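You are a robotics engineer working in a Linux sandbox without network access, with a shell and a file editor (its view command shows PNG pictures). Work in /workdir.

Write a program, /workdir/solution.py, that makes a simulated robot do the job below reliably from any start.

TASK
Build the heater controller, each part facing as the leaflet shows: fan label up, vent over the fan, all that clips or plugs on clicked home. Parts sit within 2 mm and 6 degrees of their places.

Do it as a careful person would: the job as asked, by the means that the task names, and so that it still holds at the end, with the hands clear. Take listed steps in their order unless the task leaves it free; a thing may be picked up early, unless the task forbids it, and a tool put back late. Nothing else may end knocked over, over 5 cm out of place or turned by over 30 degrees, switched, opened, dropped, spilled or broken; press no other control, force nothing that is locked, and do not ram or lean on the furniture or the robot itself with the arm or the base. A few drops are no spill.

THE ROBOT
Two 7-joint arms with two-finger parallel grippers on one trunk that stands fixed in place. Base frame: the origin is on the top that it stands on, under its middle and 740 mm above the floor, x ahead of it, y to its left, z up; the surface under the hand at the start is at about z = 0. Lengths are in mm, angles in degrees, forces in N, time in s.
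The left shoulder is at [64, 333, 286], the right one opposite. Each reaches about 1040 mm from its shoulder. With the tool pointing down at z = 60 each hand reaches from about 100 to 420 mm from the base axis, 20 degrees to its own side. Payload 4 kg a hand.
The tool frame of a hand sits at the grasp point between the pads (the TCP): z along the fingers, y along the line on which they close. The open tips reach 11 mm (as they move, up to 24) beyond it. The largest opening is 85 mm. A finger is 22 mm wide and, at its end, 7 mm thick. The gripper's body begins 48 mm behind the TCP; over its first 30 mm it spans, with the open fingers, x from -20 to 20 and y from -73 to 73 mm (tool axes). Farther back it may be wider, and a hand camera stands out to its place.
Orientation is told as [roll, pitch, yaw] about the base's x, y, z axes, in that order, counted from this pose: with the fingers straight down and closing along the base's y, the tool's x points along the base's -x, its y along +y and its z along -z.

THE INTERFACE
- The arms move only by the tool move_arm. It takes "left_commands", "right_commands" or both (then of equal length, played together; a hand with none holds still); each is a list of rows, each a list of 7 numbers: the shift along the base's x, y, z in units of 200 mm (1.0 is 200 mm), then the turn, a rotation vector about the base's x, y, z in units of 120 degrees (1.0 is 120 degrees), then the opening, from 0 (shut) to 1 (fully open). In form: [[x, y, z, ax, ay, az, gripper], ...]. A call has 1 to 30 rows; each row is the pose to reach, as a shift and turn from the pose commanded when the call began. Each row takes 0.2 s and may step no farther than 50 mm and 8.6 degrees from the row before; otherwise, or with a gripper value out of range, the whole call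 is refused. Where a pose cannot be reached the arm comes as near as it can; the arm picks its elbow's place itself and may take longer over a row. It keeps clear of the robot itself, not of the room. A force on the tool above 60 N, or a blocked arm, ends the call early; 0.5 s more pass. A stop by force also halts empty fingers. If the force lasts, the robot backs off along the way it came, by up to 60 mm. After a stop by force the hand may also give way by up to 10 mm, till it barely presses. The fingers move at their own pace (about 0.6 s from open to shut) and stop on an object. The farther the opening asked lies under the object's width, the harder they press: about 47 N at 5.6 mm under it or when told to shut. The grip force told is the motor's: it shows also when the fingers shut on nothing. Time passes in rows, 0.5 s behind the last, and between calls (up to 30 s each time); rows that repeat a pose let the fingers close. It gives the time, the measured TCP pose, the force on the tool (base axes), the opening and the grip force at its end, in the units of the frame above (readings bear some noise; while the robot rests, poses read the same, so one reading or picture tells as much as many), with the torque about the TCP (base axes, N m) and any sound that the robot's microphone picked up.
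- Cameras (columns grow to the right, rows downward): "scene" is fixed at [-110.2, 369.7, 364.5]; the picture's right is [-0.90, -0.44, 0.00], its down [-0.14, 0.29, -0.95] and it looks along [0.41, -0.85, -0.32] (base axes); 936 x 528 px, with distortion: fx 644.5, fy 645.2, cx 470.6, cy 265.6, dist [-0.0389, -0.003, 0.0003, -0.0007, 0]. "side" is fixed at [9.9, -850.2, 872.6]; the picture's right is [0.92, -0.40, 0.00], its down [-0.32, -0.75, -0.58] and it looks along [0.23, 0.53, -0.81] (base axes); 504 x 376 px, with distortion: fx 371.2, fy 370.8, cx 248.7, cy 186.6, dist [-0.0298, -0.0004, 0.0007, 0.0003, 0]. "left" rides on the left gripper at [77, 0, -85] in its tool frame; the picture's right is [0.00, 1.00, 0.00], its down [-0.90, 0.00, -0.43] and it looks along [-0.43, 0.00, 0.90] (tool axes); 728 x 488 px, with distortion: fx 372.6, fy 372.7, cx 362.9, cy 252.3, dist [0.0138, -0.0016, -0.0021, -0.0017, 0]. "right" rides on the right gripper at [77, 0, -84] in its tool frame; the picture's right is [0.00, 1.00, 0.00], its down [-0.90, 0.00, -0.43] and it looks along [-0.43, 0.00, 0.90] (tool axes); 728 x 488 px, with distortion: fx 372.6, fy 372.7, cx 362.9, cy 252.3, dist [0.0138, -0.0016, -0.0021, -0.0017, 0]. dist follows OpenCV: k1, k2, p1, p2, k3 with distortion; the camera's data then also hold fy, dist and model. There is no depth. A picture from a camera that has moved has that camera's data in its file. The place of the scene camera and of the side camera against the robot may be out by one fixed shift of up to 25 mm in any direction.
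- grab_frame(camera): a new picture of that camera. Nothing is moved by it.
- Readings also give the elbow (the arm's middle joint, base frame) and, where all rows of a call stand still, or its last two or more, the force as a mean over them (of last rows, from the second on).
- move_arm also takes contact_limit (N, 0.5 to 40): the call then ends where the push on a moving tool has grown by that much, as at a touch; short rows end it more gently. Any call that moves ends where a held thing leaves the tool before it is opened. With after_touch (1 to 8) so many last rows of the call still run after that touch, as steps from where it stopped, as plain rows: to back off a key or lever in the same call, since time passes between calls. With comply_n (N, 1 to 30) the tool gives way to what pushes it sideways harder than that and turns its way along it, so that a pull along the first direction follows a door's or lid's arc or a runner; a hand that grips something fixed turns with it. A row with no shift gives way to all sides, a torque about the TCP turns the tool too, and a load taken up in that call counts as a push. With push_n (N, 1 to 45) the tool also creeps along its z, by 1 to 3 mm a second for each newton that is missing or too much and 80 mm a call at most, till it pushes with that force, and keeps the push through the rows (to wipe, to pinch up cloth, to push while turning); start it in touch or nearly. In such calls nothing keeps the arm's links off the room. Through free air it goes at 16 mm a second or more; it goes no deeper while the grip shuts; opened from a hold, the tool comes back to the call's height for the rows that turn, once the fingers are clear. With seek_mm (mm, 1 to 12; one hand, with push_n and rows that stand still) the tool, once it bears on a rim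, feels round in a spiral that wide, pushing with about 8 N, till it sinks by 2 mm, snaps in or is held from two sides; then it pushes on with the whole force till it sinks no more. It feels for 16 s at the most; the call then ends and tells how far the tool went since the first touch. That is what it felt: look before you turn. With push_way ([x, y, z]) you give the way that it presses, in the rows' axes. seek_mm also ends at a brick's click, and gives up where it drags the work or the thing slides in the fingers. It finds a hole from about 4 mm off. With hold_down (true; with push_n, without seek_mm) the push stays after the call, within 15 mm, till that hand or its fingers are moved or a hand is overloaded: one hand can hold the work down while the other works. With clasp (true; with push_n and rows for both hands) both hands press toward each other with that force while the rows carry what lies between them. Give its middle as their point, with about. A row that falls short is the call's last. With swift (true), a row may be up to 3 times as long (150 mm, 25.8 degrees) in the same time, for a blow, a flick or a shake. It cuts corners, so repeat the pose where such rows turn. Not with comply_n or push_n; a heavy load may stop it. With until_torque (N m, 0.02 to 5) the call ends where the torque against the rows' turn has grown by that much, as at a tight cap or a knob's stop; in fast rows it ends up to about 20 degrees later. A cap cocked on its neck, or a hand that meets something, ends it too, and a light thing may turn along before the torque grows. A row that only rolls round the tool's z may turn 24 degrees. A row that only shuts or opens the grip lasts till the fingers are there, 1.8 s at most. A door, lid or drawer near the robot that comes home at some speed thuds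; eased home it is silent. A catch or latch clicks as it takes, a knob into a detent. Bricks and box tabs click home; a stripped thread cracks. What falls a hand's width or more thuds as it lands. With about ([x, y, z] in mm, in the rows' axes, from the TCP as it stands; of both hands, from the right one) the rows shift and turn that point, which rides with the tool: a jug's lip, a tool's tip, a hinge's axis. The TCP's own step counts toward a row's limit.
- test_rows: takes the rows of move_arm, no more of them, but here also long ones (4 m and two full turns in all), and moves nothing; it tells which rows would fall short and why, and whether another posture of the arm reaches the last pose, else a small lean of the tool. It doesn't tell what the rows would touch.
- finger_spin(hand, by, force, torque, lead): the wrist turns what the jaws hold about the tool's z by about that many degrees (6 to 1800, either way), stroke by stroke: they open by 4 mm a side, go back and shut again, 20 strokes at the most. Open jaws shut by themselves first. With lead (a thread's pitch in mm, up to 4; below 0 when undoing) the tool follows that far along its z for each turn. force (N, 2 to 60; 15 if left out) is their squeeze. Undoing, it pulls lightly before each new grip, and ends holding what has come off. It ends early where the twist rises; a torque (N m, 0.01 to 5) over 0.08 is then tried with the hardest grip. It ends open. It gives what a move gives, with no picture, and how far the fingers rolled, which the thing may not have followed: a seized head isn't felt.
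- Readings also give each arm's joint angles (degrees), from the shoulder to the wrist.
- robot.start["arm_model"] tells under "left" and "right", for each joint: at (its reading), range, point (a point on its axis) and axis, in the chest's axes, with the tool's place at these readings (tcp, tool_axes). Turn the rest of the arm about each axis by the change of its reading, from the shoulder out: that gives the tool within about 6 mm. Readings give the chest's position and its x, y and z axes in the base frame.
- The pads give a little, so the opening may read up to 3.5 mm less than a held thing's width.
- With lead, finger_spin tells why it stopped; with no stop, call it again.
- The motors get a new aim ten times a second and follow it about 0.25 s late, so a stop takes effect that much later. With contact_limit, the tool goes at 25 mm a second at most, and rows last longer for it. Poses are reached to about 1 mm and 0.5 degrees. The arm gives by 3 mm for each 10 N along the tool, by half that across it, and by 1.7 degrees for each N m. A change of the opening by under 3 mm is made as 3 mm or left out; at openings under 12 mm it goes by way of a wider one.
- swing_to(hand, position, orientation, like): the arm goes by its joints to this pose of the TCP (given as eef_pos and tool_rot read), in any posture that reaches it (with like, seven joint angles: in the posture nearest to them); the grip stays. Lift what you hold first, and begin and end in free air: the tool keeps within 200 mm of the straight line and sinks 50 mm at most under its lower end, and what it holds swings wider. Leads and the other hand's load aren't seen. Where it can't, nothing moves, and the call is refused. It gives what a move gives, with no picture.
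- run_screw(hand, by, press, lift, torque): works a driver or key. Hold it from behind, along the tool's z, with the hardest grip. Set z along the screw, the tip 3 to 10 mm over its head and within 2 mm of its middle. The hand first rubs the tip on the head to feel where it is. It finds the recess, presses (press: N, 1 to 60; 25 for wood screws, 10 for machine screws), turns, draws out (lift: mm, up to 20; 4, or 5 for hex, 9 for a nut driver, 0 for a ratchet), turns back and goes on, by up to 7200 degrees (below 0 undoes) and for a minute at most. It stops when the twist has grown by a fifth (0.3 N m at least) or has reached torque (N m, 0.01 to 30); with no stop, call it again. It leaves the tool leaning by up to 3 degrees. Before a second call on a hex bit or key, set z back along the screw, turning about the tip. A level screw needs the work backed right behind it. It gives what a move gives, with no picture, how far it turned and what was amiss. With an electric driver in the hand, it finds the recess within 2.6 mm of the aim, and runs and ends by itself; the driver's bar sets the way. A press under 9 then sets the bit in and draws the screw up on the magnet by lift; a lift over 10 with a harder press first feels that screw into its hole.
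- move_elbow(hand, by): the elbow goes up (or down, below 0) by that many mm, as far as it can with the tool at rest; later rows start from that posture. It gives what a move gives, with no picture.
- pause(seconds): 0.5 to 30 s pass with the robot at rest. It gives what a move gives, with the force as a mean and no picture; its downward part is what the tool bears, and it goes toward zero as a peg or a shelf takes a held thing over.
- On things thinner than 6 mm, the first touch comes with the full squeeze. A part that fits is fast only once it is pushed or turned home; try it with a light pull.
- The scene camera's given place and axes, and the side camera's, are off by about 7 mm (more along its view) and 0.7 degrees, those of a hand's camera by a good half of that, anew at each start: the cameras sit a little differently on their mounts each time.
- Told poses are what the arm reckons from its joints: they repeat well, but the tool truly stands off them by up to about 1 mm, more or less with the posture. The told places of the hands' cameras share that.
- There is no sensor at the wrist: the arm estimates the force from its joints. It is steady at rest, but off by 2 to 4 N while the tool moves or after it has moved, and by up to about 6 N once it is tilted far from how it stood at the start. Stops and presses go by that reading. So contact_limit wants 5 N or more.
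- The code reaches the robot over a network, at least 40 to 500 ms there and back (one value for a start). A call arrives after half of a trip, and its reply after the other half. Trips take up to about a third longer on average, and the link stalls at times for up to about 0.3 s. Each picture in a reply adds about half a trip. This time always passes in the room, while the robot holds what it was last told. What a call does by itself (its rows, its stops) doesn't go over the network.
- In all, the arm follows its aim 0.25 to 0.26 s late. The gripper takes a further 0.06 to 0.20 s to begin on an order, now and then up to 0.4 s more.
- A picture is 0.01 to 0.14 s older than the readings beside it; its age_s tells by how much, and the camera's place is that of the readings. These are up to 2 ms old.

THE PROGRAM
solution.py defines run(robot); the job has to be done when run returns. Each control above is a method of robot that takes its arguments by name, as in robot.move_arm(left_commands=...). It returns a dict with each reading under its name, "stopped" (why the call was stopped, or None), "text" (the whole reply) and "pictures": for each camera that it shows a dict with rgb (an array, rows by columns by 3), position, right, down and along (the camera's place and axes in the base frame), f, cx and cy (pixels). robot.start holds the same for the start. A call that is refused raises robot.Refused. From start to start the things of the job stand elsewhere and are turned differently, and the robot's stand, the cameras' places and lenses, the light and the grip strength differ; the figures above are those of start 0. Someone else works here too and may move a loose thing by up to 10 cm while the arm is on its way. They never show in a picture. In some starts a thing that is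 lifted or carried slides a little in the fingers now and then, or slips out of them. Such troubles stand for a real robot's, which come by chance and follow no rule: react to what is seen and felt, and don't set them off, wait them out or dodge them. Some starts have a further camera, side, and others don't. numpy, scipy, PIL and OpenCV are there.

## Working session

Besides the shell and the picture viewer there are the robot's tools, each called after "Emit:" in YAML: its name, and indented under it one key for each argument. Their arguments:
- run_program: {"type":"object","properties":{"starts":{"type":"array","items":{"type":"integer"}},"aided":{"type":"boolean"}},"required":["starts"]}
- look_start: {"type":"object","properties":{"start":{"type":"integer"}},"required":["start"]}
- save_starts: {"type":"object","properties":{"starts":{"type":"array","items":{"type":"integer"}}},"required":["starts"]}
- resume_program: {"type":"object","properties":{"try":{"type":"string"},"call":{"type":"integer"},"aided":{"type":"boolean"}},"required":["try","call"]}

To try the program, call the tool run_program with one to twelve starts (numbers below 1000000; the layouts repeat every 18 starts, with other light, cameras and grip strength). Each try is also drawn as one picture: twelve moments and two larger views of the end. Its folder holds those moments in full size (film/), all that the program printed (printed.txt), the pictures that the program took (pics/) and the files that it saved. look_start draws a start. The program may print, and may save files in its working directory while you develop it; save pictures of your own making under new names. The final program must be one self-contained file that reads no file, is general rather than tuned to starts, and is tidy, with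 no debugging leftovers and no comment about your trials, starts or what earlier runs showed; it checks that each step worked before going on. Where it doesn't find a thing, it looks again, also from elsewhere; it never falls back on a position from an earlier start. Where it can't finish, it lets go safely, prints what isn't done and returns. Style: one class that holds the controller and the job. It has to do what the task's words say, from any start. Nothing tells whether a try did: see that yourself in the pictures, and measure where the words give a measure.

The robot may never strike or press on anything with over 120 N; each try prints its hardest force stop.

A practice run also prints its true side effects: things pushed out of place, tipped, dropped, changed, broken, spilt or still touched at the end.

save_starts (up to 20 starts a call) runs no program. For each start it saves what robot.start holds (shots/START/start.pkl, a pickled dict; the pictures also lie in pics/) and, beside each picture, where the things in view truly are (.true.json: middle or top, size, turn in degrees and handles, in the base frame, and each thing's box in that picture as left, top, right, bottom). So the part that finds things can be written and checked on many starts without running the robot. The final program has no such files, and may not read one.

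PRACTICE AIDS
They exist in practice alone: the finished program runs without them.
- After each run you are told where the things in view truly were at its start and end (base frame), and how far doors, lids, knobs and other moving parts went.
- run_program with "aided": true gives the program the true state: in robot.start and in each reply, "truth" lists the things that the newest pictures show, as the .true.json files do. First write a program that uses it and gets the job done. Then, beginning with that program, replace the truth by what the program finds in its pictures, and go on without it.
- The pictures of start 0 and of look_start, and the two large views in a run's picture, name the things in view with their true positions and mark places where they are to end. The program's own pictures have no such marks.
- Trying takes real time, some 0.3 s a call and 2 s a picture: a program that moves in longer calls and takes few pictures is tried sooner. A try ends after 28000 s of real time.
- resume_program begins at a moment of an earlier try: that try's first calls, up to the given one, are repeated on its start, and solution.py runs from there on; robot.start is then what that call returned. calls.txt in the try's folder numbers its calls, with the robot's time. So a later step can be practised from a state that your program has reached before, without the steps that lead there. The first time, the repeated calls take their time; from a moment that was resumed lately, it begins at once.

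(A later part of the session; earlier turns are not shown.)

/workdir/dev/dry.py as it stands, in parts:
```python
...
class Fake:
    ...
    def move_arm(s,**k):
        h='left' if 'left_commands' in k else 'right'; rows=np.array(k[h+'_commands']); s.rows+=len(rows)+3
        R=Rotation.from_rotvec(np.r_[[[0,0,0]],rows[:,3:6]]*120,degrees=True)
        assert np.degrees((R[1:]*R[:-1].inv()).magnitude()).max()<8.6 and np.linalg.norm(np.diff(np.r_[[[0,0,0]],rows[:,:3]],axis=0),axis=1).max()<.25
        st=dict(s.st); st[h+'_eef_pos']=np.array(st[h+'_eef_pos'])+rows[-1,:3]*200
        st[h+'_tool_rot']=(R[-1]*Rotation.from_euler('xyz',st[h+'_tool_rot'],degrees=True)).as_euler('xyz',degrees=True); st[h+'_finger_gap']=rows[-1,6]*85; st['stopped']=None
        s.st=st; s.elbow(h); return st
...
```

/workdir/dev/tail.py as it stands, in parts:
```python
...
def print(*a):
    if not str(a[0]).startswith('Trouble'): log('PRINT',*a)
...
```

Emit:
resume_program:
  try: "032_start300"
  call: 590
  aided: true

```text
start 300: the program ran to its end; ended at 814 s after 21 calls; force stops 0; side effects: none; picture: runs/033_start300/film.png
truly, at the start (base frame, mm): controller base middle [205.0, 6.0, 13.0], turned -86.0 degrees; controller board middle [248.0, 180.0, 17.0], turned -75.0 degrees; cooling fan middle [257.0, -382.0, 10.0], turned -139.0 degrees; power module middle [26.0, -231.0, 11.0], turned -100.0 degrees; humidity sensor middle [91.0, -70.0, 12.0], turned -133.0 degrees; board spacer middle [112.0, 207.0, 5.0], turned -91.0 degrees; board spacer middle [147.0, -135.0, 5.0], turned 63.0 degrees; board spacer middle [352.0, 222.0, 5.0], turned -51.0 degrees; board spacer middle [167.0, 163.0, 5.0], turned 35.0 degrees; board clip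 middle [325.0, -172.0, 6.0], turned -74.0 degrees; board clip middle [281.0, 298.0, 6.0], turned -73.0 degrees; board clip middle [43.0, 189.0, 6.0], turned -109.0 degrees; board clip middle [173.0, 282.0, 6.0], turned -128.0 degrees; relay middle [373.0, -29.0, 8.0], turned -144.0 degrees; relay middle [344.0, -94.0, 8.0], turned -125.0 degrees; radio module middle [335.0, 89.0, 9.0], turned -20.0 degrees
truly, at the end (base frame, mm): controller base middle [206.0, 9.0, 13.0], turned -86.0 degrees; controller board middle [204.0, 37.0, 19.0], turned -86.0 degrees; cooling fan middle [257.0, -382.0, 10.0], turned -139.0 degrees; power module middle [26.0, -231.0, 11.0], turned -100.0 degrees; humidity sensor middle [91.0, -70.0, 12.0], turned -133.0 degrees; board spacer middle [228.0, -7.0, 10.0], turned -64.0 degrees; board spacer middle [186.0, -10.0, 10.0], turned 67.0 degrees; board spacer middle [179.0, 80.0, 10.0], turned -27.0 degrees; board spacer middle [222.0, 83.0, 10.0], turned 25.0 degrees; board clip middle [180.0, 80.0, 23.0], turned -24.0 degrees; board clip middle [221.0, 83.0, 23.0], turned -84.0 degrees; board clip middle [228.0, -7.0, 23.0], turned -135.0 degrees; board clip middle [186.0, -10.0, 23.0], turned -95.0 degrees; relay middle [203.0, 46.0, 28.0], turned -85.0 degrees; relay middle [201.0, 66.0, 28.0], turned -86.0 degrees; radio module middle [205.0, 25.0, 25.0], turned -86.0 degrees
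[207.0, 2.8, 100.5] [0.3, -0.1, 94.7] 27.5
   controller board [204.0, 36.0, 19.0] [104.0, 56.0, 9.0] 0 [15.0, 24.0]
   relay [203.0, 45.0, 28.0] [16.0, 19.0, 22.0] 1 [17.0, 39.0]
   relay [201.0, 65.0, 28.0] [16.0, 19.0, 22.0] 0 [17.0, 39.0]
[207.0, 2.8, 100.5] [-0.9, -0.3, -0.7] 0.0 None None
[206.4, 2.4, 70.6] [-0.1, -0.9, 1.1] 0.0 None None
[206.6, 2.3, 67.7] [-0.2, -0.8, 1.5] 0.0 None None
[206.5, 2.4, 66.8] [0.0, -0.6, 1.8] 0.0 None None
[206.5, 2.4, 63.9] [-0.5, -0.7, 1.4] 0.0 None None
[206.3, 2.2, 61.6] [-0.7, -0.2, 1.5] 0.0 None None
[206.3, 1.9, 61.1] [-0.8, -0.1, 4.1] 0.0 None None
[206.6, 1.7, 61.1] [-1.3, 0.5, 8.7] 0.0 None None
[206.8, 1.7, 60.5] [-2.5, -0.2, 12.4] 0.0 None None
[206.6, 1.6, 60.3] [-0.7, 1.8, 15.9] 0.0 None None
[206.7, 1.7, 60.2] [-3.0, 1.7, 21.3] 0.0 None None
[206.7, 1.6, 60.2] [-3.5, 2.5, 26.4] 0.0 None None
[206.8, 1.6, 60.1] [-4.0, 3.3, 31.5] 0.0 None None
[206.7, 1.5, 60.1] [-2.8, 4.1, 36.3] 0.0 None None
[206.8, 1.5, 60.1] [-3.3, 4.9, 41.2] 0.0 None None
[206.8, 1.4, 60.0] [-3.7, 5.8, 46.4] 0.0 None None
[207.0, 2.2, 92.6] [-1.6, -1.0, -1.9] 0.0 None None
[207.0, 2.1, 92.3] [-1.6, -1.0, -1.8] 42.5 None None
   controller board [204.0, 37.0, 19.0] [104.0, 56.0, 9.0] 0 [15.0, 23.0]
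   relay [203.0, 46.0, 28.0] [16.0, 19.0, 22.0] 1 [16.0, 39.0]
   relay [201.0, 66.0, 28.0] [16.0, 19.0, 22.0] 0 [16.0, 39.0]
```

```bash
cd /workdir && cp final_032.py solution.py; cat runs/033_start300/printed.txt | cut -c1-160
```

```text
[207.0, 2.8, 100.5] [0.3, -0.1, 94.7] 27.5
   controller board [204.0, 36.0, 19.0] [104.0, 56.0, 9.0] 0 [15.0, 24.0]
   relay [203.0, 45.0, 28.0] [16.0, 19.0, 22.0] 1 [17.0, 39.0]
   relay [201.0, 65.0, 28.0] [16.0, 19.0, 22.0] 0 [17.0, 39.0]
[207.0, 2.8, 100.5] [-0.9, -0.3, -0.7] 0.0 None None
[206.4, 2.4, 70.6] [-0.1, -0.9, 1.1] 0.0 None None
[206.6, 2.3, 67.7] [-0.2, -0.8, 1.5] 0.0 None None
[206.5, 2.4, 66.8] [0.0, -0.6, 1.8] 0.0 None None
[206.5, 2.4, 63.9] [-0.5, -0.7, 1.4] 0.0 None None
[206.3, 2.2, 61.6] [-0.7, -0.2, 1.5] 0.0 None None
[206.3, 1.9, 61.1] [-0.8, -0.1, 4.1] 0.0 None None
[206.6, 1.7, 61.1] [-1.3, 0.5, 8.7] 0.0 None None
[206.8, 1.7, 60.5] [-2.5, -0.2, 12.4] 0.0 None None
[206.6, 1.6, 60.3] [-0.7, 1.8, 15.9] 0.0 None None
[206.7, 1.7, 60.2] [-3.0, 1.7, 21.3] 0.0 None None
[206.7, 1.6, 60.2] [-3.5, 2.5, 26.4] 0.0 None None
[206.8, 1.6, 60.1] [-4.0, 3.3, 31.5] 0.0 None None
[206.7, 1.5, 60.1] [-2.8, 4.1, 36.3] 0.0 None None
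[206.8, 1.5, 60.1] [-3.3, 4.9, 41.2] 0.0 None None
[206.8, 1.4, 60.0] [-3.7, 5.8, 46.4] 0.0 None None
[207.0, 2.2, 92.6] [-1.6, -1.0, -1.9] 0.0 None None
[207.0, 2.1, 92.3] [-1.6, -1.0, -1.8] 42.5 None None
   controller board [204.0, 37.0, 19.0] [104.0, 56.0, 9.0] 0 [15.0, 23.0]
   relay [203.0, 46.0, 28.0] [16.0, 19.0, 22.0] 1 [16.0, 39.0]
   relay [201.0, 66.0, 28.0] [16.0, 19.0, 22.0] 0 [16.0, 39.0]
```

```bash
cd /workdir && cmp solution.py final_032.py; ls runs/032_start305/pics/*.png | wc -l; python3 - <<'E'
import cv2,numpy as np,glob,json
fs=sorted(glob.glob('runs/032_start305/pics/*.png'),key=lambda f:int(f.split('/')[-1].split('_')[0]))
fs=fs[-62:-8]
ims=[]
for f in fs:
    im=cv2.resize(cv2.imread(f),(208,139),interpolation=cv2.INTER_AREA); cv2.putText(im,f.split('/')[-1][:6],(2,12),0,.45,(0,255,255),1); ims.append(im)
ims+=[ims[0]*0]*(-len(ims)%7)
cv2.imwrite('/tmp/a.png',np.vstack([np.hstack(ims[k:k+7]) for k in range(0,len(ims),7)]))
E
```

```text
135
```

View /tmp/a.png

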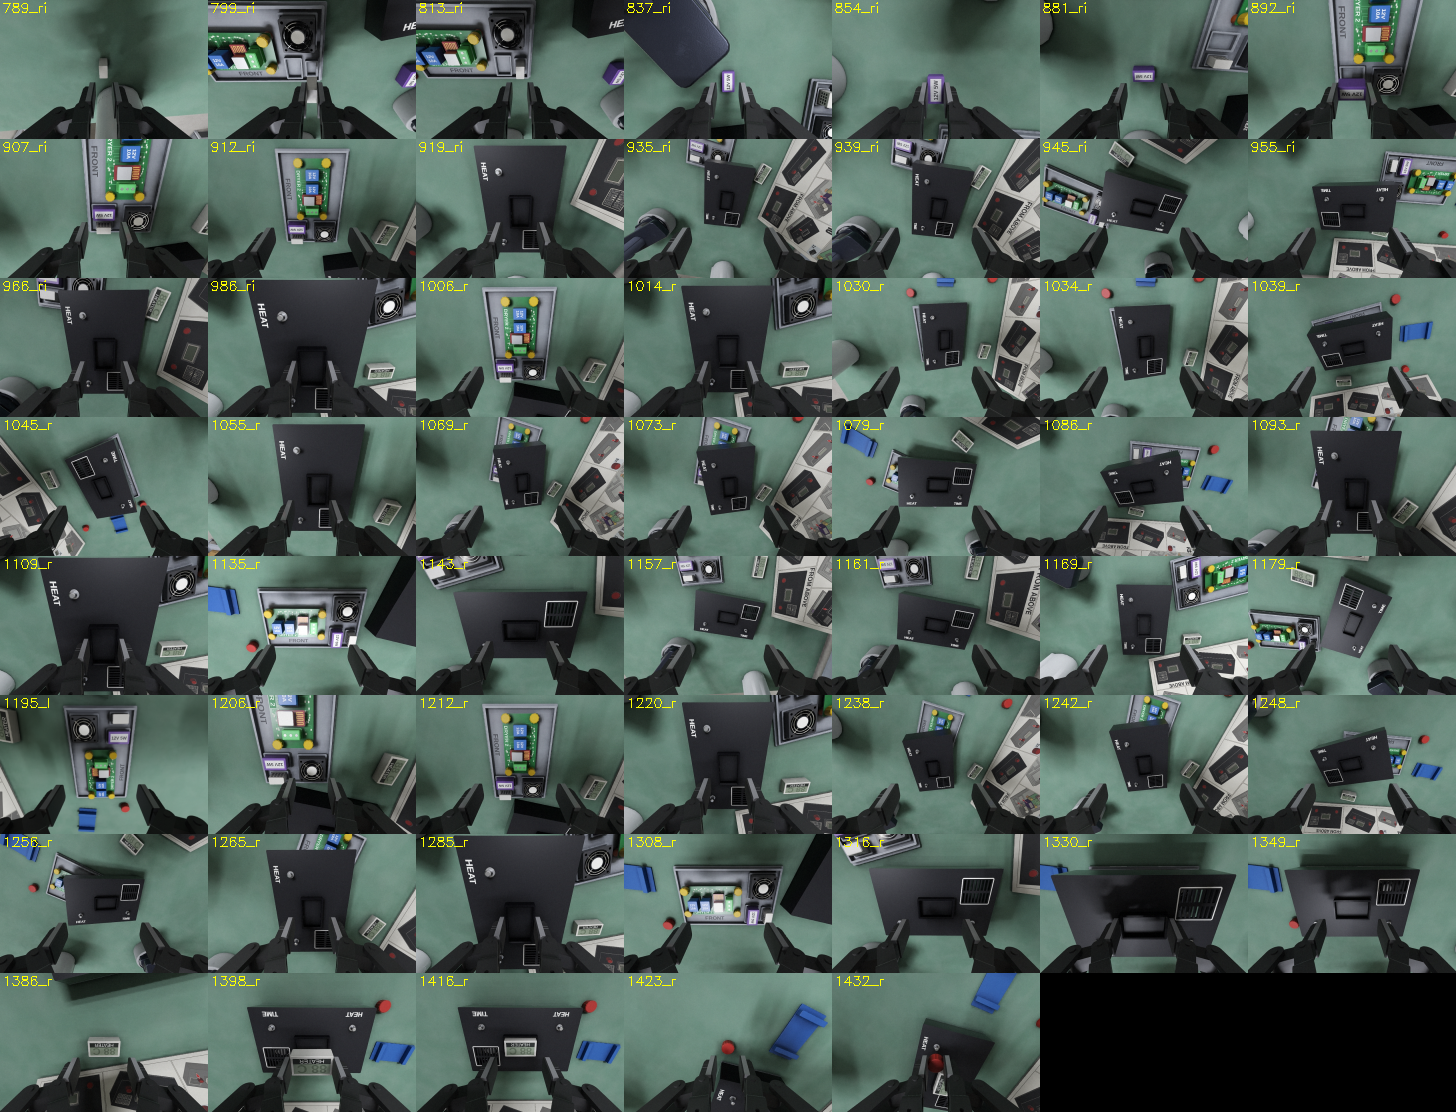

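```bash
cd /workdir && python3 - <<'E'
import glob,re,collections
n=collections.Counter(); d=collections.Counter(); s=collections.Counter()
for f in sorted(glob.glob('runs/0[123]*_start*/log.txt')):
    txt=open(f).read()
    if 'INJECT' in txt: continue
    cur=None; per=collections.Counter()
    for l in txt.split('\n'):
        m=re.match(r' PLAN #\d+ (\w+)',l)
        if m: cur=m.group(1); n[cur]+=1
        if 'TROUBLE' in l and 'left the tool' in l: d[cur]+=1; per[cur]+=1
        if 'TROUBLE' in l and ('slid' in l or 'no longer' in l): s[cur]+=1; per[cur+'~']+=1
    if sum(per.values())>1 or 'hood' in per: print(f[5:-8],dict(per))
print({k:(n[k],d[k],s[k]) for k in n})
E
grep -n "" runs/032_start305/calls.txt | sed -n '893,912p;985,1000p' | cut -d: -f2 | tr '\n' ';'; ls runs/032_start305/film
```

```text
010_start8 {'sensor': 2}
012_start8 {'clip~': 1, 'sensor': 1}
016_start20 {'spacer': 1, 'plug~': 1}
016_start26 {'spacer': 1, 'plug~': 2}
017_start18 {'clip': 1, 'relay': 2, 'hood': 1}
017_start34 {'relay': 1, 'hood~': 1, 'hood': 2}
017_start38 {'radio': 1, 'sensor': 1}
017_start41 {'spacer': 1, 'sensor': 1}
023_start57 {'spacer': 1, 'fan': 1}
023_start63 {'relay': 1, 'display~': 1, 'knob': 1}
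023_start92 {'hood': 1}
025_start61 {'spacer': 3, 'relay': 1, 'sensor': 1}
028_start81 {'board': 1, 'relay~': 1}
{'spacer': (382, 10, 2), 'board': (90, 2, 0), 'clip': (349, 2, 1), 'relay': (409, 6, 2), 'radio': (97, 1, 0), 'plug': (190, 0, 6), 'fan': (117, 1, 0), 'sensor': (106, 6, 0), 'power': (93, 2, 0), 'hood': (88, 4, 3), 'display': (77, 2, 2), 'knob': (148, 1, 1)}
893 1086.6 s move_arm;894 1088.1 s move_arm;895 1089.5 s move_arm;896 1090.8 s move_arm;897 1091.9 s pause;898 1092.1 s grab_frame;899 1098.8 s test_rows;900 1099.0 s test_rows;901 1100.5 s move_arm;902 1101.7 s move_arm;903 1102.8 s move_arm;904 1103.8 s move_arm;905 1104.7 s move_arm;906 1105.6 s move_arm;907 1106.4 s move_arm;908 1107.6 s pause;909 1107.7 s grab_frame;910 1108.7 s move_arm;911 1110.7 s move_arm;912 1112.0 s move_arm;985 1185.8 s move_arm;986 1186.9 s pause;987 1187.1 s grab_frame;988 1194.2 s test_rows;989 1194.4 s test_rows;990 1196.1 s move_arm;991 1197.7 s move_arm;992 1199.5 s move_arm;993 1201.1 s move_arm;994 1202.4 s move_arm;995 1203.5 s pause;996 1203.7 s grab_frame;997 1204.7 s move_arm;998 1206.7 s move_arm;999 1208.0 s move_arm;1000 1209.2 s move_arm;00_0s.png
01_75s.png
02_121s.png
03_186s.png
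04_287s.png
05_440s.png
06_607s.png
07_792s.png
08_975s.png
09_1201s.png
10_1477s.png
11_1757s.png
```

```bash
cd /workdir && python3 - <<'E'
import glob
L=[l.split() for l in open('runs/032_start305/calls.txt')]
g=[int(l[0]) for l in L if l[3]=='grab_frame']
fs=sorted(int(f.split('/')[-1].split('_')[0]) for f in glob.glob('runs/032_start305/pics/*.png'))
print(len(g),len(fs),fs[:6]); off=len(fs)-len(g)
print([(p,c) for p,c in zip(fs[off:],g) if 900<p<1070])
c=[c for p,c in zip(fs[off:],g) if p==919][0]
print(' '.join(f'{l[0]}:{l[1]}:{l[3][:2]}' for l in L[c-1:c+16]))
for P in (1014,1055,1143,1220,1316):
    c=[c for p,c in zip(fs[off:],g) if p==P][0]; print(P,' '.join(f'{l[0]}:{l[1]}:{l[3][:2]}' for l in L[c-1:c+15]))
E
grep -B6 -A3 "TROUBLE" runs/017_start34/log.txt | grep -A60 "== hood" | cut -c1-170 | head -40
```

```text
131 135 [0, 0, 0, 0, 5, 9]
[(907, 851), (912, 856), (919, 863), (935, 879), (939, 883), (945, 889), (955, 898), (966, 909), (986, 929), (1006, 948), (1014, 956), (1030, 972), (1034, 976), (1039, 981), (1045, 987), (1055, 996), (1069, 1010)]
863:1056.3:gr 864:1057.3:mo 865:1059.3:mo 866:1060.6:mo 867:1062.1:mo 868:1063.1:mo 869:1063.3:te 870:1064.2:mo 871:1065.0:mo 872:1065.9:mo 873:1067.0:mo 874:1068.6:mo 875:1068.8:te 876:1070.4:mo 877:1071.4:mo 878:1072.6:pa 879:1072.7:gr
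1014 956:1152.1:gr 957:1153.2:mo 958:1155.2:mo 959:1156.9:mo 960:1158.0:mo 961:1158.1:te 962:1159.0:mo 963:1160.0:mo 964:1161.1:mo 965:1162.2:mo 966:1163.8:mo 967:1165.4:mo 968:1167.0:mo 969:1167.2:te 970:1168.9:mo 971:1170.0:pa
1055 996:1203.7:gr 997:1204.7:mo 998:1206.7:mo 999:1208.0:mo 1000:1209.2:mo 1001:1210.5:mo 1002:1212.0:mo 1003:1213.0:mo 1004:1213.2:te 1005:1215.3:mo 1006:1217.0:mo 1007:1217.2:te 1008:1218.7:mo 1009:1219.8:pa 1010:1220.0:gr 1011:1222.4:te
1143 1083:1305.5:gr 1084:1306.7:mo 1085:1308.7:mo 1086:1309.9:mo 1087:1311.2:mo 1088:1312.4:mo 1089:1314.1:mo 1090:1315.4:mo 1091:1317.2:mo 1092:1317.5:te 1093:1318.8:mo 1094:1319.8:mo 1095:1320.9:mo 1096:1322.0:pa 1097:1322.2:gr 1098:1322.9:te
1220 1158:1402.7:gr 1159:1403.8:mo 1160:1405.8:mo 1161:1407.1:mo 1162:1408.4:mo 1163:1409.6:mo 1164:1411.2:mo 1165:1412.3:mo 1166:1412.5:te 1167:1413.3:mo 1168:1414.4:mo 1169:1415.4:mo 1170:1416.6:mo 1171:1418.0:mo 1172:1419.7:mo 1173:1419.9:te
1316 1253:1510.4:gr 1254:1511.5:mo 1255:1513.5:mo 1256:1515.2:mo 1257:1516.2:mo 1258:1516.4:te 1259:1517.2:mo 1260:1518.2:mo 1261:1519.1:mo 1262:1520.3:mo 1263:1521.5:mo 1264:1522.9:mo 1265:1524.3:mo 1266:1525.5:pa 1267:1525.6:gr 1268:1527.7:mo
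```

```bash
cd /workdir && cat > solution.py <<'E'
import numpy as np
def run(robot):
    def go(rows, g, tag=''):
        r = robot.move_arm(right_commands=[[*(np.array(d)/200), 0, 0, 0, g] for d in rows])
        h = [t for t in r.get('truth') or [] if 'hood' in t['name']]
        print(tag, r['t'], r['right_eef_pos'], r['right_force'], r['right_torque'], r['right_finger_gap'], r['right_grasp_force'], r.get('heard') or '', (r['stopped'] or '')[:70], [(t['centre'], t['tilt']) for t in h]); return r
    r = go([(0,0,0)]*3, 0, 'grip'); P = np.array(r['right_eef_pos']); print(r['right_tool_rot'])
    for k in range(5):
        r = go([(0,0,25),(0,0,45)], 0, 'lift')
        if k == 0:
            for _ in range(2): r = go([(0,0,0)]*25, 0, 'hold'); robot.grab_frame(camera='right')
        for _ in range(3):
            if not r['stopped']: r = go([(0,0,20)], 0, 'up')
            if not r['stopped']: r = go([(-25,25,0),(0,0,-20)], 0, 'wig')
        if r['stopped']: break
        d = P - r['right_eef_pos']; r = go([d/2, d, d], 0, 'down'); go([(0,0,0)]*3, 42/85, 'open'); r = go([(0,0,0)]*3, 0, 'grip')
    robot.grab_frame(camera='right')
E
```

```text
(no output)
```

Emit:
resume_program:
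  try: "032_start305"
  call: 866
  aided: true

```text
start 305: the program ran to its end; ended at 1098 s after 27 calls; force stops 0; side effects: none; picture: runs/034_start305/film.png
truly, at the start (base frame, mm): controller base middle [308.0, 131.0, 13.0], turned -135.0 degrees; controller board middle [461.0, 224.0, 17.0], turned -142.0 degrees; cooling fan middle [97.0, 90.0, 10.0], turned -70.0 degrees; power module middle [106.0, -7.0, 11.0], turned 49.0 degrees; humidity sensor middle [142.0, 271.0, 12.0], turned 37.0 degrees; board spacer middle [596.0, 391.0, 5.0], turned -14.0 degrees; board spacer middle [440.0, 300.0, 5.0], turned -83.0 degrees; board spacer middle [385.0, 322.0, 5.0], turned -141.0 degrees; board spacer middle [486.0, 474.0, 5.0], turned -21.0 degrees; board clip middle [417.0, 357.0, 6.0], turned -97.0 degrees; board clip middle [345.0, 7.0, 6.0], turned 67.0 degrees; board clip middle [175.0, 129.0, 6.0], turned 17.0 degrees; board clip middle [631.0, 162.0, 6.0], turned 114.0 degrees; relay middle [633.0, 241.0, 8.0], turned 26.0 degrees; relay middle [454.0, 79.0, 8.0], turned -55.0 degrees; radio module middle [310.0, 335.0, 9.0], turned 80.0 degrees
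truly, at the end (base frame, mm): controller base middle [308.0, 129.0, 13.0], turned -135.0 degrees; controller board middle [328.0, 148.0, 19.0], turned -135.0 degrees; cooling fan middle [284.0, 69.0, 15.0], turned -135.0 degrees; power module middle [254.0, 117.0, 16.0], turned 45.0 degrees; humidity sensor middle [233.0, 98.0, 17.0], turned 45.0 degrees; board spacer middle [345.0, 195.0, 10.0], turned -47.0 degrees; board spacer middle [310.0, 102.0, 10.0], turned -119.0 degrees; board spacer middle [281.0, 132.0, 10.0], turned 173.0 degrees; board spacer middle [374.0, 165.0, 10.0], turned -66.0 degrees; board clip middle [374.0, 165.0, 23.0], turned -127.0 degrees; board clip middle [345.0, 195.0, 23.0], turned 51.0 degrees; board clip middle [311.0, 102.0, 23.0], turned 2.0 degrees; board clip middle [281.0, 132.0, 23.0], turned 69.0 degrees; relay middle [348.0, 168.0, 28.0], turned -135.0 degrees; relay middle [334.0, 154.0, 28.0], turned -135.0 degrees; radio module middle [319.0, 139.0, 25.0], turned -135.0 degrees
grip 1062.1 [220.9, -104.8, 67.5] [-1.3, -0.1, 0.2] [0.12, -0.33, 0.0] 34.7 47.2   []
[0.0, -0.2, -124.0]
lift 1063.1 [221.1, -105.1, 112.6] [-0.8, 0.4, -2.6] [-0.2, -0.22, -0.12] 34.7 47.8   []
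hold 1068.8 [221.1, -104.9, 112.1] [-0.7, 0.4, -2.5] [-0.18, -0.19, -0.08] 34.7 47.6   []
hold 1074.7 [221.1, -104.9, 112.1] [-0.7, 0.5, -2.5] [-0.2, -0.2, -0.1] 34.7 48.5   []
up 1075.8 [220.7, -104.6, 132.5] [-0.7, 1.6, -1.1] [-0.23, -0.31, 0.06] 34.7 48.0   []
wig 1076.8 [220.8, -104.4, 111.9] [0.0, 1.7, -0.6] [-0.35, -0.01, 0.13] 34.7 47.8   []
up 1077.6 [220.4, -104.9, 132.0] [-2.5, 0.4, -0.6] [-0.01, -0.44, -0.07] 34.7 47.8   []
wig 1078.7 [220.3, -104.9, 111.7] [-0.7, 0.9, -0.5] [-0.25, -0.15, 0.15] 34.7 47.7   []
up 1079.6 [221.1, -104.7, 132.1] [-0.7, 0.2, -2.2] [-0.13, -0.15, 0.07] 34.7 48.0   []
wig 1080.6 [221.0, -104.8, 112.3] [-2.1, 1.9, -0.8] [-0.38, -0.36, 0.11] 34.7 47.9   []
down 1081.9 [220.6, -105.3, 67.3] [-0.7, 1.0, -0.6] [-0.12, -0.17, 0.23] 34.7 47.7   []
open 1083.5 [220.7, -105.1, 67.3] [-1.3, 0.1, 0.5] [0.04, -0.26, 0.22] 42.2 0.0   []
grip 1085.0 [220.6, -105.2, 67.3] [-1.3, 0.3, 1.1] [0.01, -0.35, 0.2] 34.7 47.7   []
lift 1086.0 [220.7, -105.1, 112.6] [-0.7, -0.2, -2.2] [0.03, -0.27, -0.06] 34.7 48.0   []
up 1086.9 [220.4, -105.2, 132.7] [-0.3, 0.5, -0.7] [-0.16, -0.09, -0.11] 34.7 48.3   []
wig 1087.9 [220.9, -104.7, 112.0] [0.0, 1.5, -1.1] [-0.34, -0.07, 0.12] 34.7 47.8   []
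up 1088.8 [221.2, -104.3, 132.2] [-1.6, 2.0, -1.4] [-0.25, -0.41, -0.02] 34.7 48.1   []
wig 1090.0 [220.7, -105.0, 111.8] [-0.9, 1.5, -1.6] [-0.3, -0.11, 0.1] 34.7 48.0   []
up 1090.8 [221.4, -105.0, 132.3] [-0.4, 1.2, -1.5] [-0.21, -0.1, 0.06] 34.7 48.0   []
wig 1091.8 [220.6, -104.6, 112.0] [-0.6, 0.4, 0.7] [-0.2, -0.03, 0.0] 34.7 47.8   []
down 1093.1 [220.8, -104.7, 67.4] [-0.4, 1.3, -0.4] [-0.27, -0.18, 0.2] 34.7 47.9   []
open 1094.7 [220.7, -104.7, 67.5] [0.0, 1.7, 1.1] [-0.33, -0.14, 0.16] 42.2 0.0   []
grip 1096.4 [220.8, -104.6, 67.5] [-0.5, 1.2, 1.0] [-0.22, -0.17, 0.19] 34.7 47.4   []
lift 1097.5 [221.4, -105.0, 112.5] [-0.3, 1.3, 0.6] [-0.22, -0.2, 0.1] 12.2 2.4  stopped in row 2 (right hand): the held thing left the tool; the comma []
```

```bash
cd /workdir && cp final_032.py solution.py
```

```text
(no output)
```

```bash
cd /workdir && cmp solution.py final_032.py && cmp solution.py runs/032_start300/solution.py && echo same; python3 - <<'E'
import cv2,numpy as np,glob
ims=[]
for d in sorted(glob.glob('runs/032_start*')):
    f=sorted(glob.glob(d+'/pics/*.png'),key=lambda f:int(f.split('/')[-1].split('_')[0]))[-1]
    im=cv2.resize(cv2.imread(f)[20:420,100:630],(424,320),interpolation=cv2.INTER_AREA); cv2.putText(im,d[-3:],(4,18),0,.7,(0,255,255),2); ims.append(im)
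cv2.imwrite('/tmp/a.png',np.vstack([np.hstack(ims[k:k+4]) for k in range(0,12,4)]))
ims=[]
for d in sorted(glob.glob('runs/032_start*')):
    im=cv2.resize(cv2.imread(d+'/film.png')[615:985,0:640],(424,245),interpolation=cv2.INTER_AREA); cv2.putText(im,d[-3:],(4,18),0,.7,(0,255,255),2); ims.append(im)
cv2.imwrite('/tmp/b.png',np.vstack([np.hstack(ims[k:k+4]) for k in range(0,12,4)]))
E
```

```text
same
```

View /tmp/a.png

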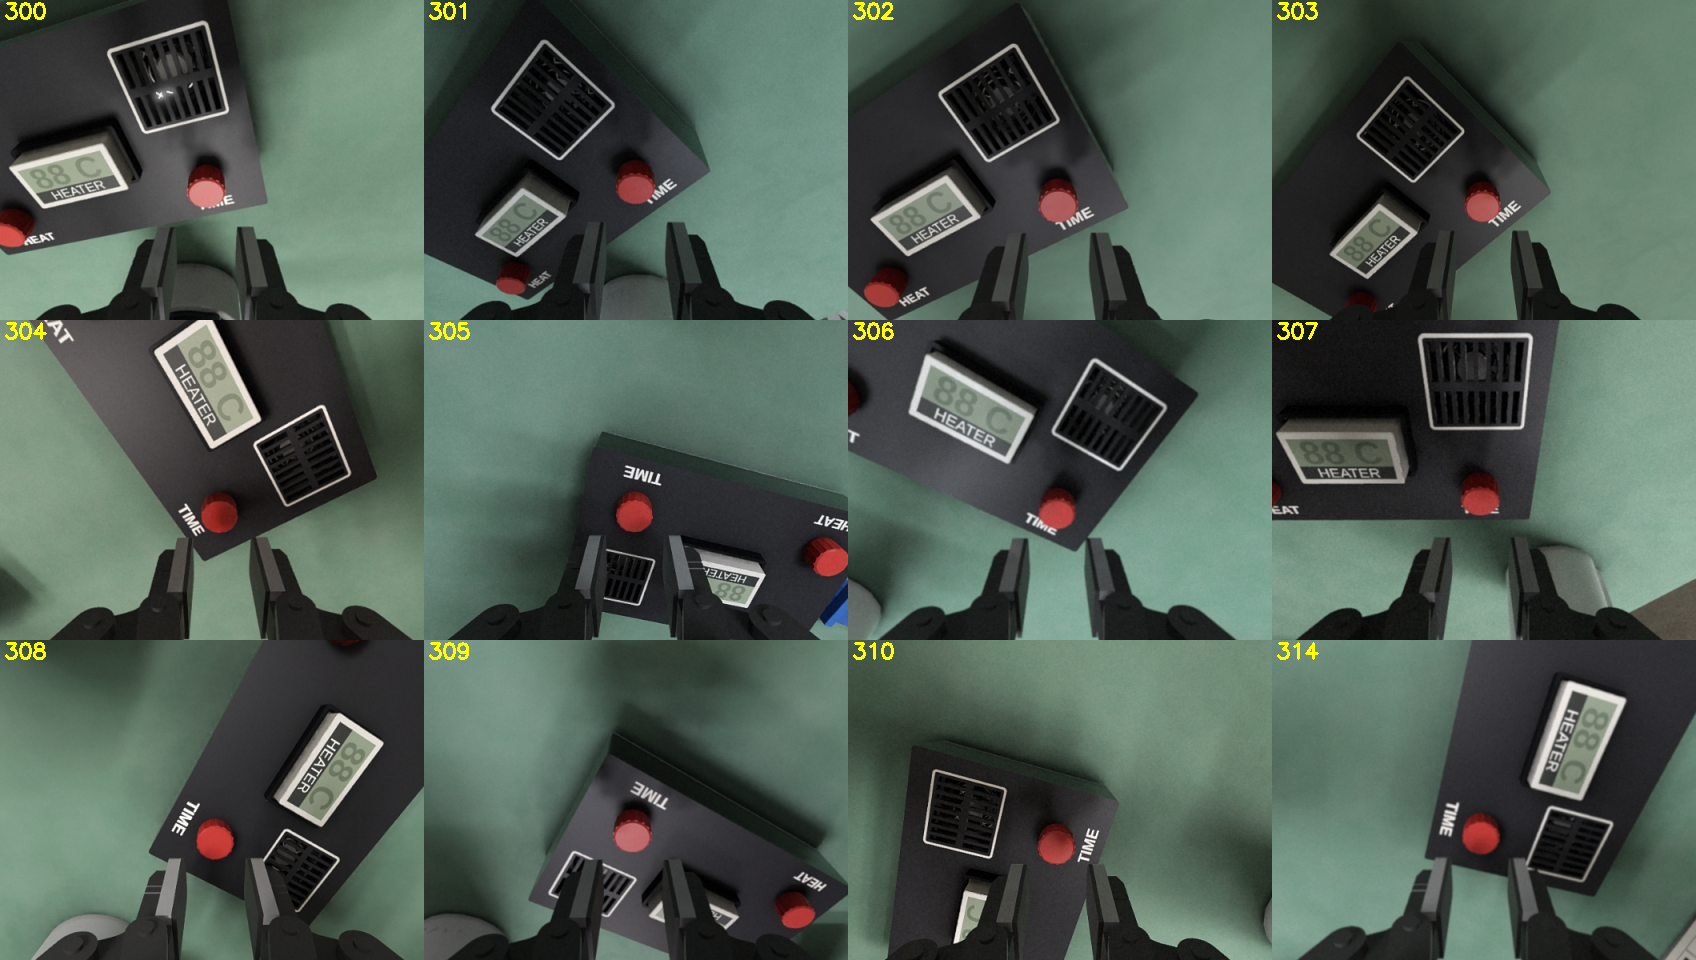

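View /tmp/b.png

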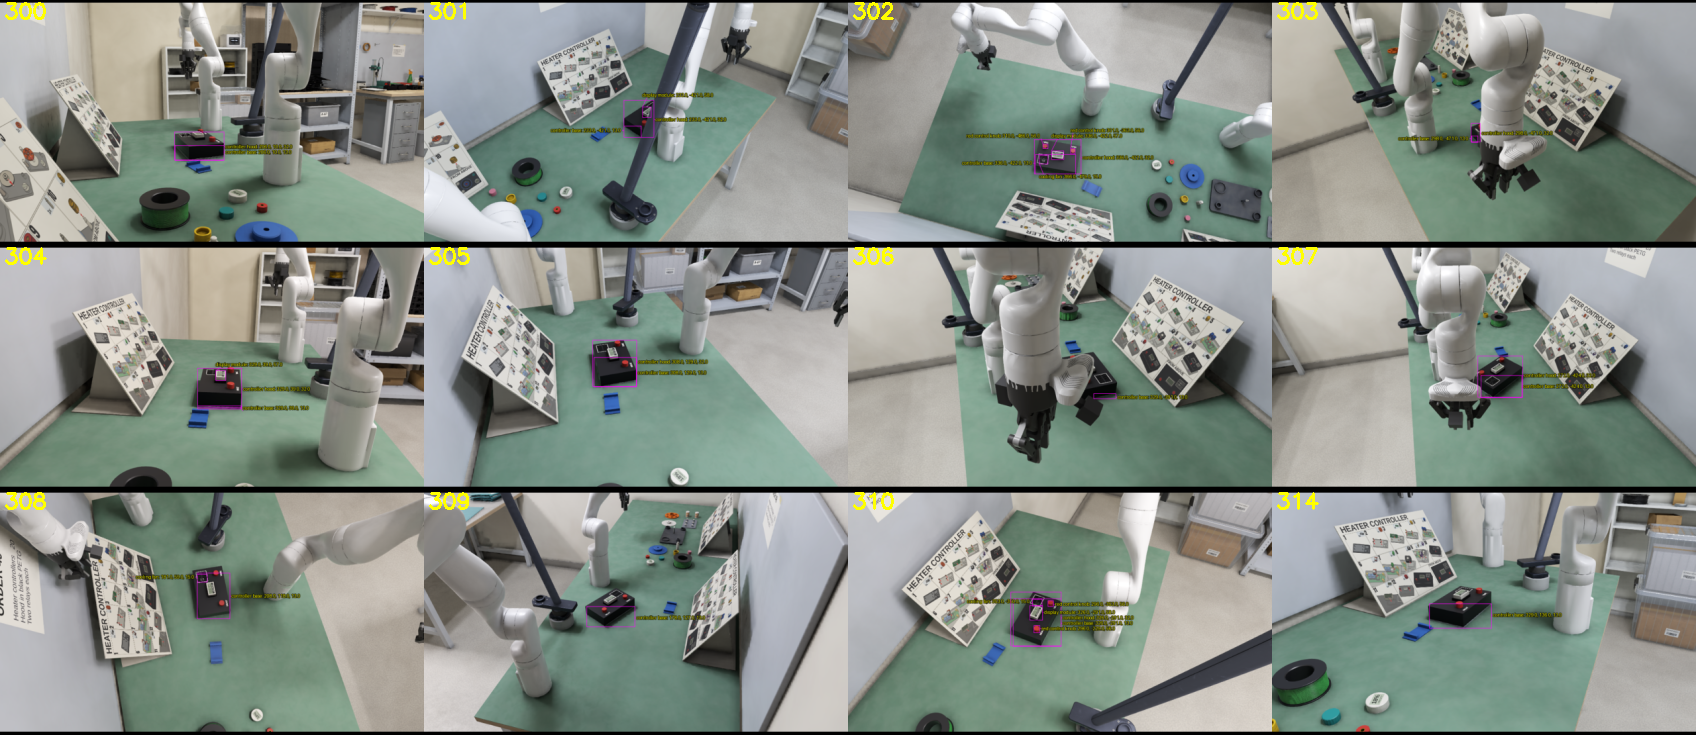

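```bash
cd /workdir; ls runs/003_start0 runs/004_start0 runs/002_start0 runs/001_start0 2>/dev/null | tr '\n' ' ' | cut -c1-1500; ls pics | head -30; cat dev/p_vision.py | sed -n 1,75p
```

```text
runs/002_start0: calls.txt film.png leaf0.pkl leaf0.png leaf1.pkl leaf1.png leaf2.pkl leaf2.png leaf3.pkl leaf3.png leaf4.pkl leaf4.png leaf5.pkl leaf5.png leaf6.pkl leaf6.png leaf7.pkl leaf7.png leaf8.pkl leaf8.png printed.txt solution.py  runs/003_start0: base0.pkl base0.png base1.pkl base1.png base2.pkl base2.png base3.pkl base3.png base4.pkl base4.png base5.pkl base5.png base6.pkl base6.png base7.pkl base7.png base8.pkl base8.png base9.pkl base9.png board0.pkl board0.png board1.pkl board1.png board2.pkl board2.png board3.pkl board3.png board4.pkl board4.png board5.pkl board5.png board6.pkl board6.png calls.txt film.png printed.txt solution.py  runs/004_start0: calls.txt disp0.pkl disp0.png disp1.pkl disp1.png disp2.pkl disp2.png disp3.pkl disp3.png fan0.pkl fan0.png fan1.pkl fan1.png fan2.pkl fan2.png fan3.pkl fan3.png film.png fing0.pkl fing0.png fing20.pkl fing20.png fing40.pkl fing40.png hand0.pkl hand0.png hand1.pkl hand1.png hand2.pkl hand2.png hand3.pkl hand3.png hand4.pkl hand4.png hood0.pkl hood0.png hood1.pkl hood1.png hood2.pkl hood2.png hood3.pkl hood3.png hood4.pkl hood4.png hood5.pkl hood5.png hood6.pkl hood6.png hood7.pkl hood7.png plug0.pkl plug0.png plug1.pkl plug1.png plug2.pkl plug2.png plug3.pkl plug3.png printed.txt radio0.pkl radio0.png radio1.pkl radio1.png radio2.pkl radio2.png radio3.pkl radio3.png relay0.pkl relay0.png relay1.pkl relay1.png relay2.pkl relay2.png relay3.pkl relay3.png solution.py 


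# ---------------------------------------------------------------- geometry

def pose(R=None, t=(0, 0, 0)):
    T = np.eye(4)
    if R is not None:
        T[:3, :3] = R
    T[:3, 3] = t
    return T


def turn(axis, degrees):
    vector = np.eye(3)['xyz'.index(axis)] if isinstance(axis, str) else np.asarray(axis, float)
    return pose(cv2.Rodrigues(vector * np.radians(degrees))[0])


def shift(x=0.0, y=0.0, z=0.0):
    return pose(t=(x, y, z))


def inverse(T):
    return pose(T[:3, :3].T, -T[:3, :3].T @ T[:3, 3])


def apply(T, points):
    return np.asarray(points, float) @ T[:3, :3].T + T[:3, 3]


def rotation_vector(R):
    return Rotation.from_matrix(R[:3, :3]).as_rotvec(degrees=True)


def twist(x):
    """A small motion: a shift in mm and a rotation vector in degrees."""
    return pose(cv2.Rodrigues(np.radians(np.asarray(x[3:], float)))[0], x[:3])


def nudged(T, x):
    """A pose moved by a small motion about its own origin, in the base's axes."""
    return shift(*T[:3, 3]) @ twist(x) @ pose(T[:3, :3])


def apart(A, B):
    """Distance and angle between two poses."""
    return (np.linalg.norm(A[:3, 3] - B[:3, 3]),
            np.linalg.norm(rotation_vector(A[:3, :3].T @ B[:3, :3])))


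def heading(v):
    return np.degrees(np.arctan2(v[1], v[0]))


def wrap(degrees):
    return (degrees + 180.0) % 360.0 - 180.0


# ---------------------------------------------------------------- pictures

def told_camera(picture):
    return pose(np.array([picture['right'], picture['down'], picture['along']]).T, picture['position'])


def make_view(picture, camera, white=None):
    """A pinhole picture, balanced so that the bench has its nominal colour."""
    K = np.array([[picture['f'], 0, picture['cx']], [0, picture['fy'], picture['cy']], [0, 0, 1]])
    rgb = np.asarray(picture['rgb'])
    maps = cv2.initUndistortRectifyMap(K, np.asarray(picture['dist'], float), None, K,
                                       rgb.shape[1::-1], cv2.CV_32FC1)
    rgb = cv2.remap(rgb, *maps, cv2.INTER_CUBIC, borderMode=cv2.BORDER_REPLICATE).astype(np.float32)
    r, g, b = rgb[::4, ::4].reshape(-1, 3).T
    bench = (g > 1.1 * r) & (g < 1.6 * r) & (g > 1.04 * b) & (g < 1.45 * b) & (g > 60)
    if white is None or bench.mean() > 0.08:
        seen = np.median([r[bench], g[bench], b[bench]], axis=1) if bench.any() else COLOURS[0]
        white = (COLOURS[0] / seen).astype(np.float32)
```

```bash
cd /workdir && cmp solution.py final_032.py && wc -l solution.py dev/p_*.py && ls runs | tail -40 && ls runs/002_start0 runs/004_start0
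```

```text
  2018 solution.py
   403 dev/p_find.py
   341 dev/p_hand.py
    62 dev/p_head.py
   847 dev/p_job.py
    91 dev/p_parts.py
   292 dev/p_vision.py
  4054 total
028_start107
028_start128
028_start146
028_start164
028_start75
028_start76
028_start77
028_start80
028_start81
028_start85
028_start89
028_start98
029_start77
030_start200
030_start201
030_start202
030_start203
030_start204
030_start205
030_start206
030_start207
030_start208
030_start209
030_start210
030_start215
031_start202
032_start300
032_start301
032_start302
032_start303
032_start304
032_start305
032_start306
032_start307
032_start308
032_start309
032_start310
032_start314
033_start300
034_start305
runs/002_start0:
calls.txt
film.png
leaf0.pkl
leaf0.png
leaf1.pkl
leaf1.png
leaf2.pkl
leaf2.png
leaf3.pkl
leaf3.png
leaf4.pkl
leaf4.png
leaf5.pkl
leaf5.png
leaf6.pkl
leaf6.png
leaf7.pkl
leaf7.png
leaf8.pkl
leaf8.png
printed.txt
solution.py

runs/004_start0:
calls.txt
disp0.pkl
disp0.png
disp1.pkl
disp1.png
disp2.pkl
disp2.png
disp3.pkl
disp3.png
fan0.pkl
fan0.png
fan1.pkl
fan1.png
fan2.pkl
fan2.png
fan3.pkl
fan3.png
film.png
fing0.pkl
fing0.png
fing20.pkl
fing20.png
fing40.pkl
fing40.png
hand0.pkl
hand0.png
hand1.pkl
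hand1.png
hand2.pkl
hand2.png
hand3.pkl
hand3.png
hand4.pkl
hand4.png
hood0.pkl
hood0.png
hood1.pkl
hood1.png
hood2.pkl
hood2.png
hood3.pkl
hood3.png
hood4.pkl
hood4.png
hood5.pkl
hood5.png
hood6.pkl
hood6.png
hood7.pkl
hood7.png
plug0.pkl
plug0.png
plug1.pkl
plug1.png
plug2.pkl
plug2.png
plug3.pkl
plug3.png
printed.txt
radio0.pkl
radio0.png
radio1.pkl
radio1.png
radio2.pkl
radio2.png
radio3.pkl
radio3.png
relay0.pkl
relay0.png
relay1.pkl
relay1.png
relay2.pkl
relay2.png
relay3.pkl
relay3.png
solution.py
```

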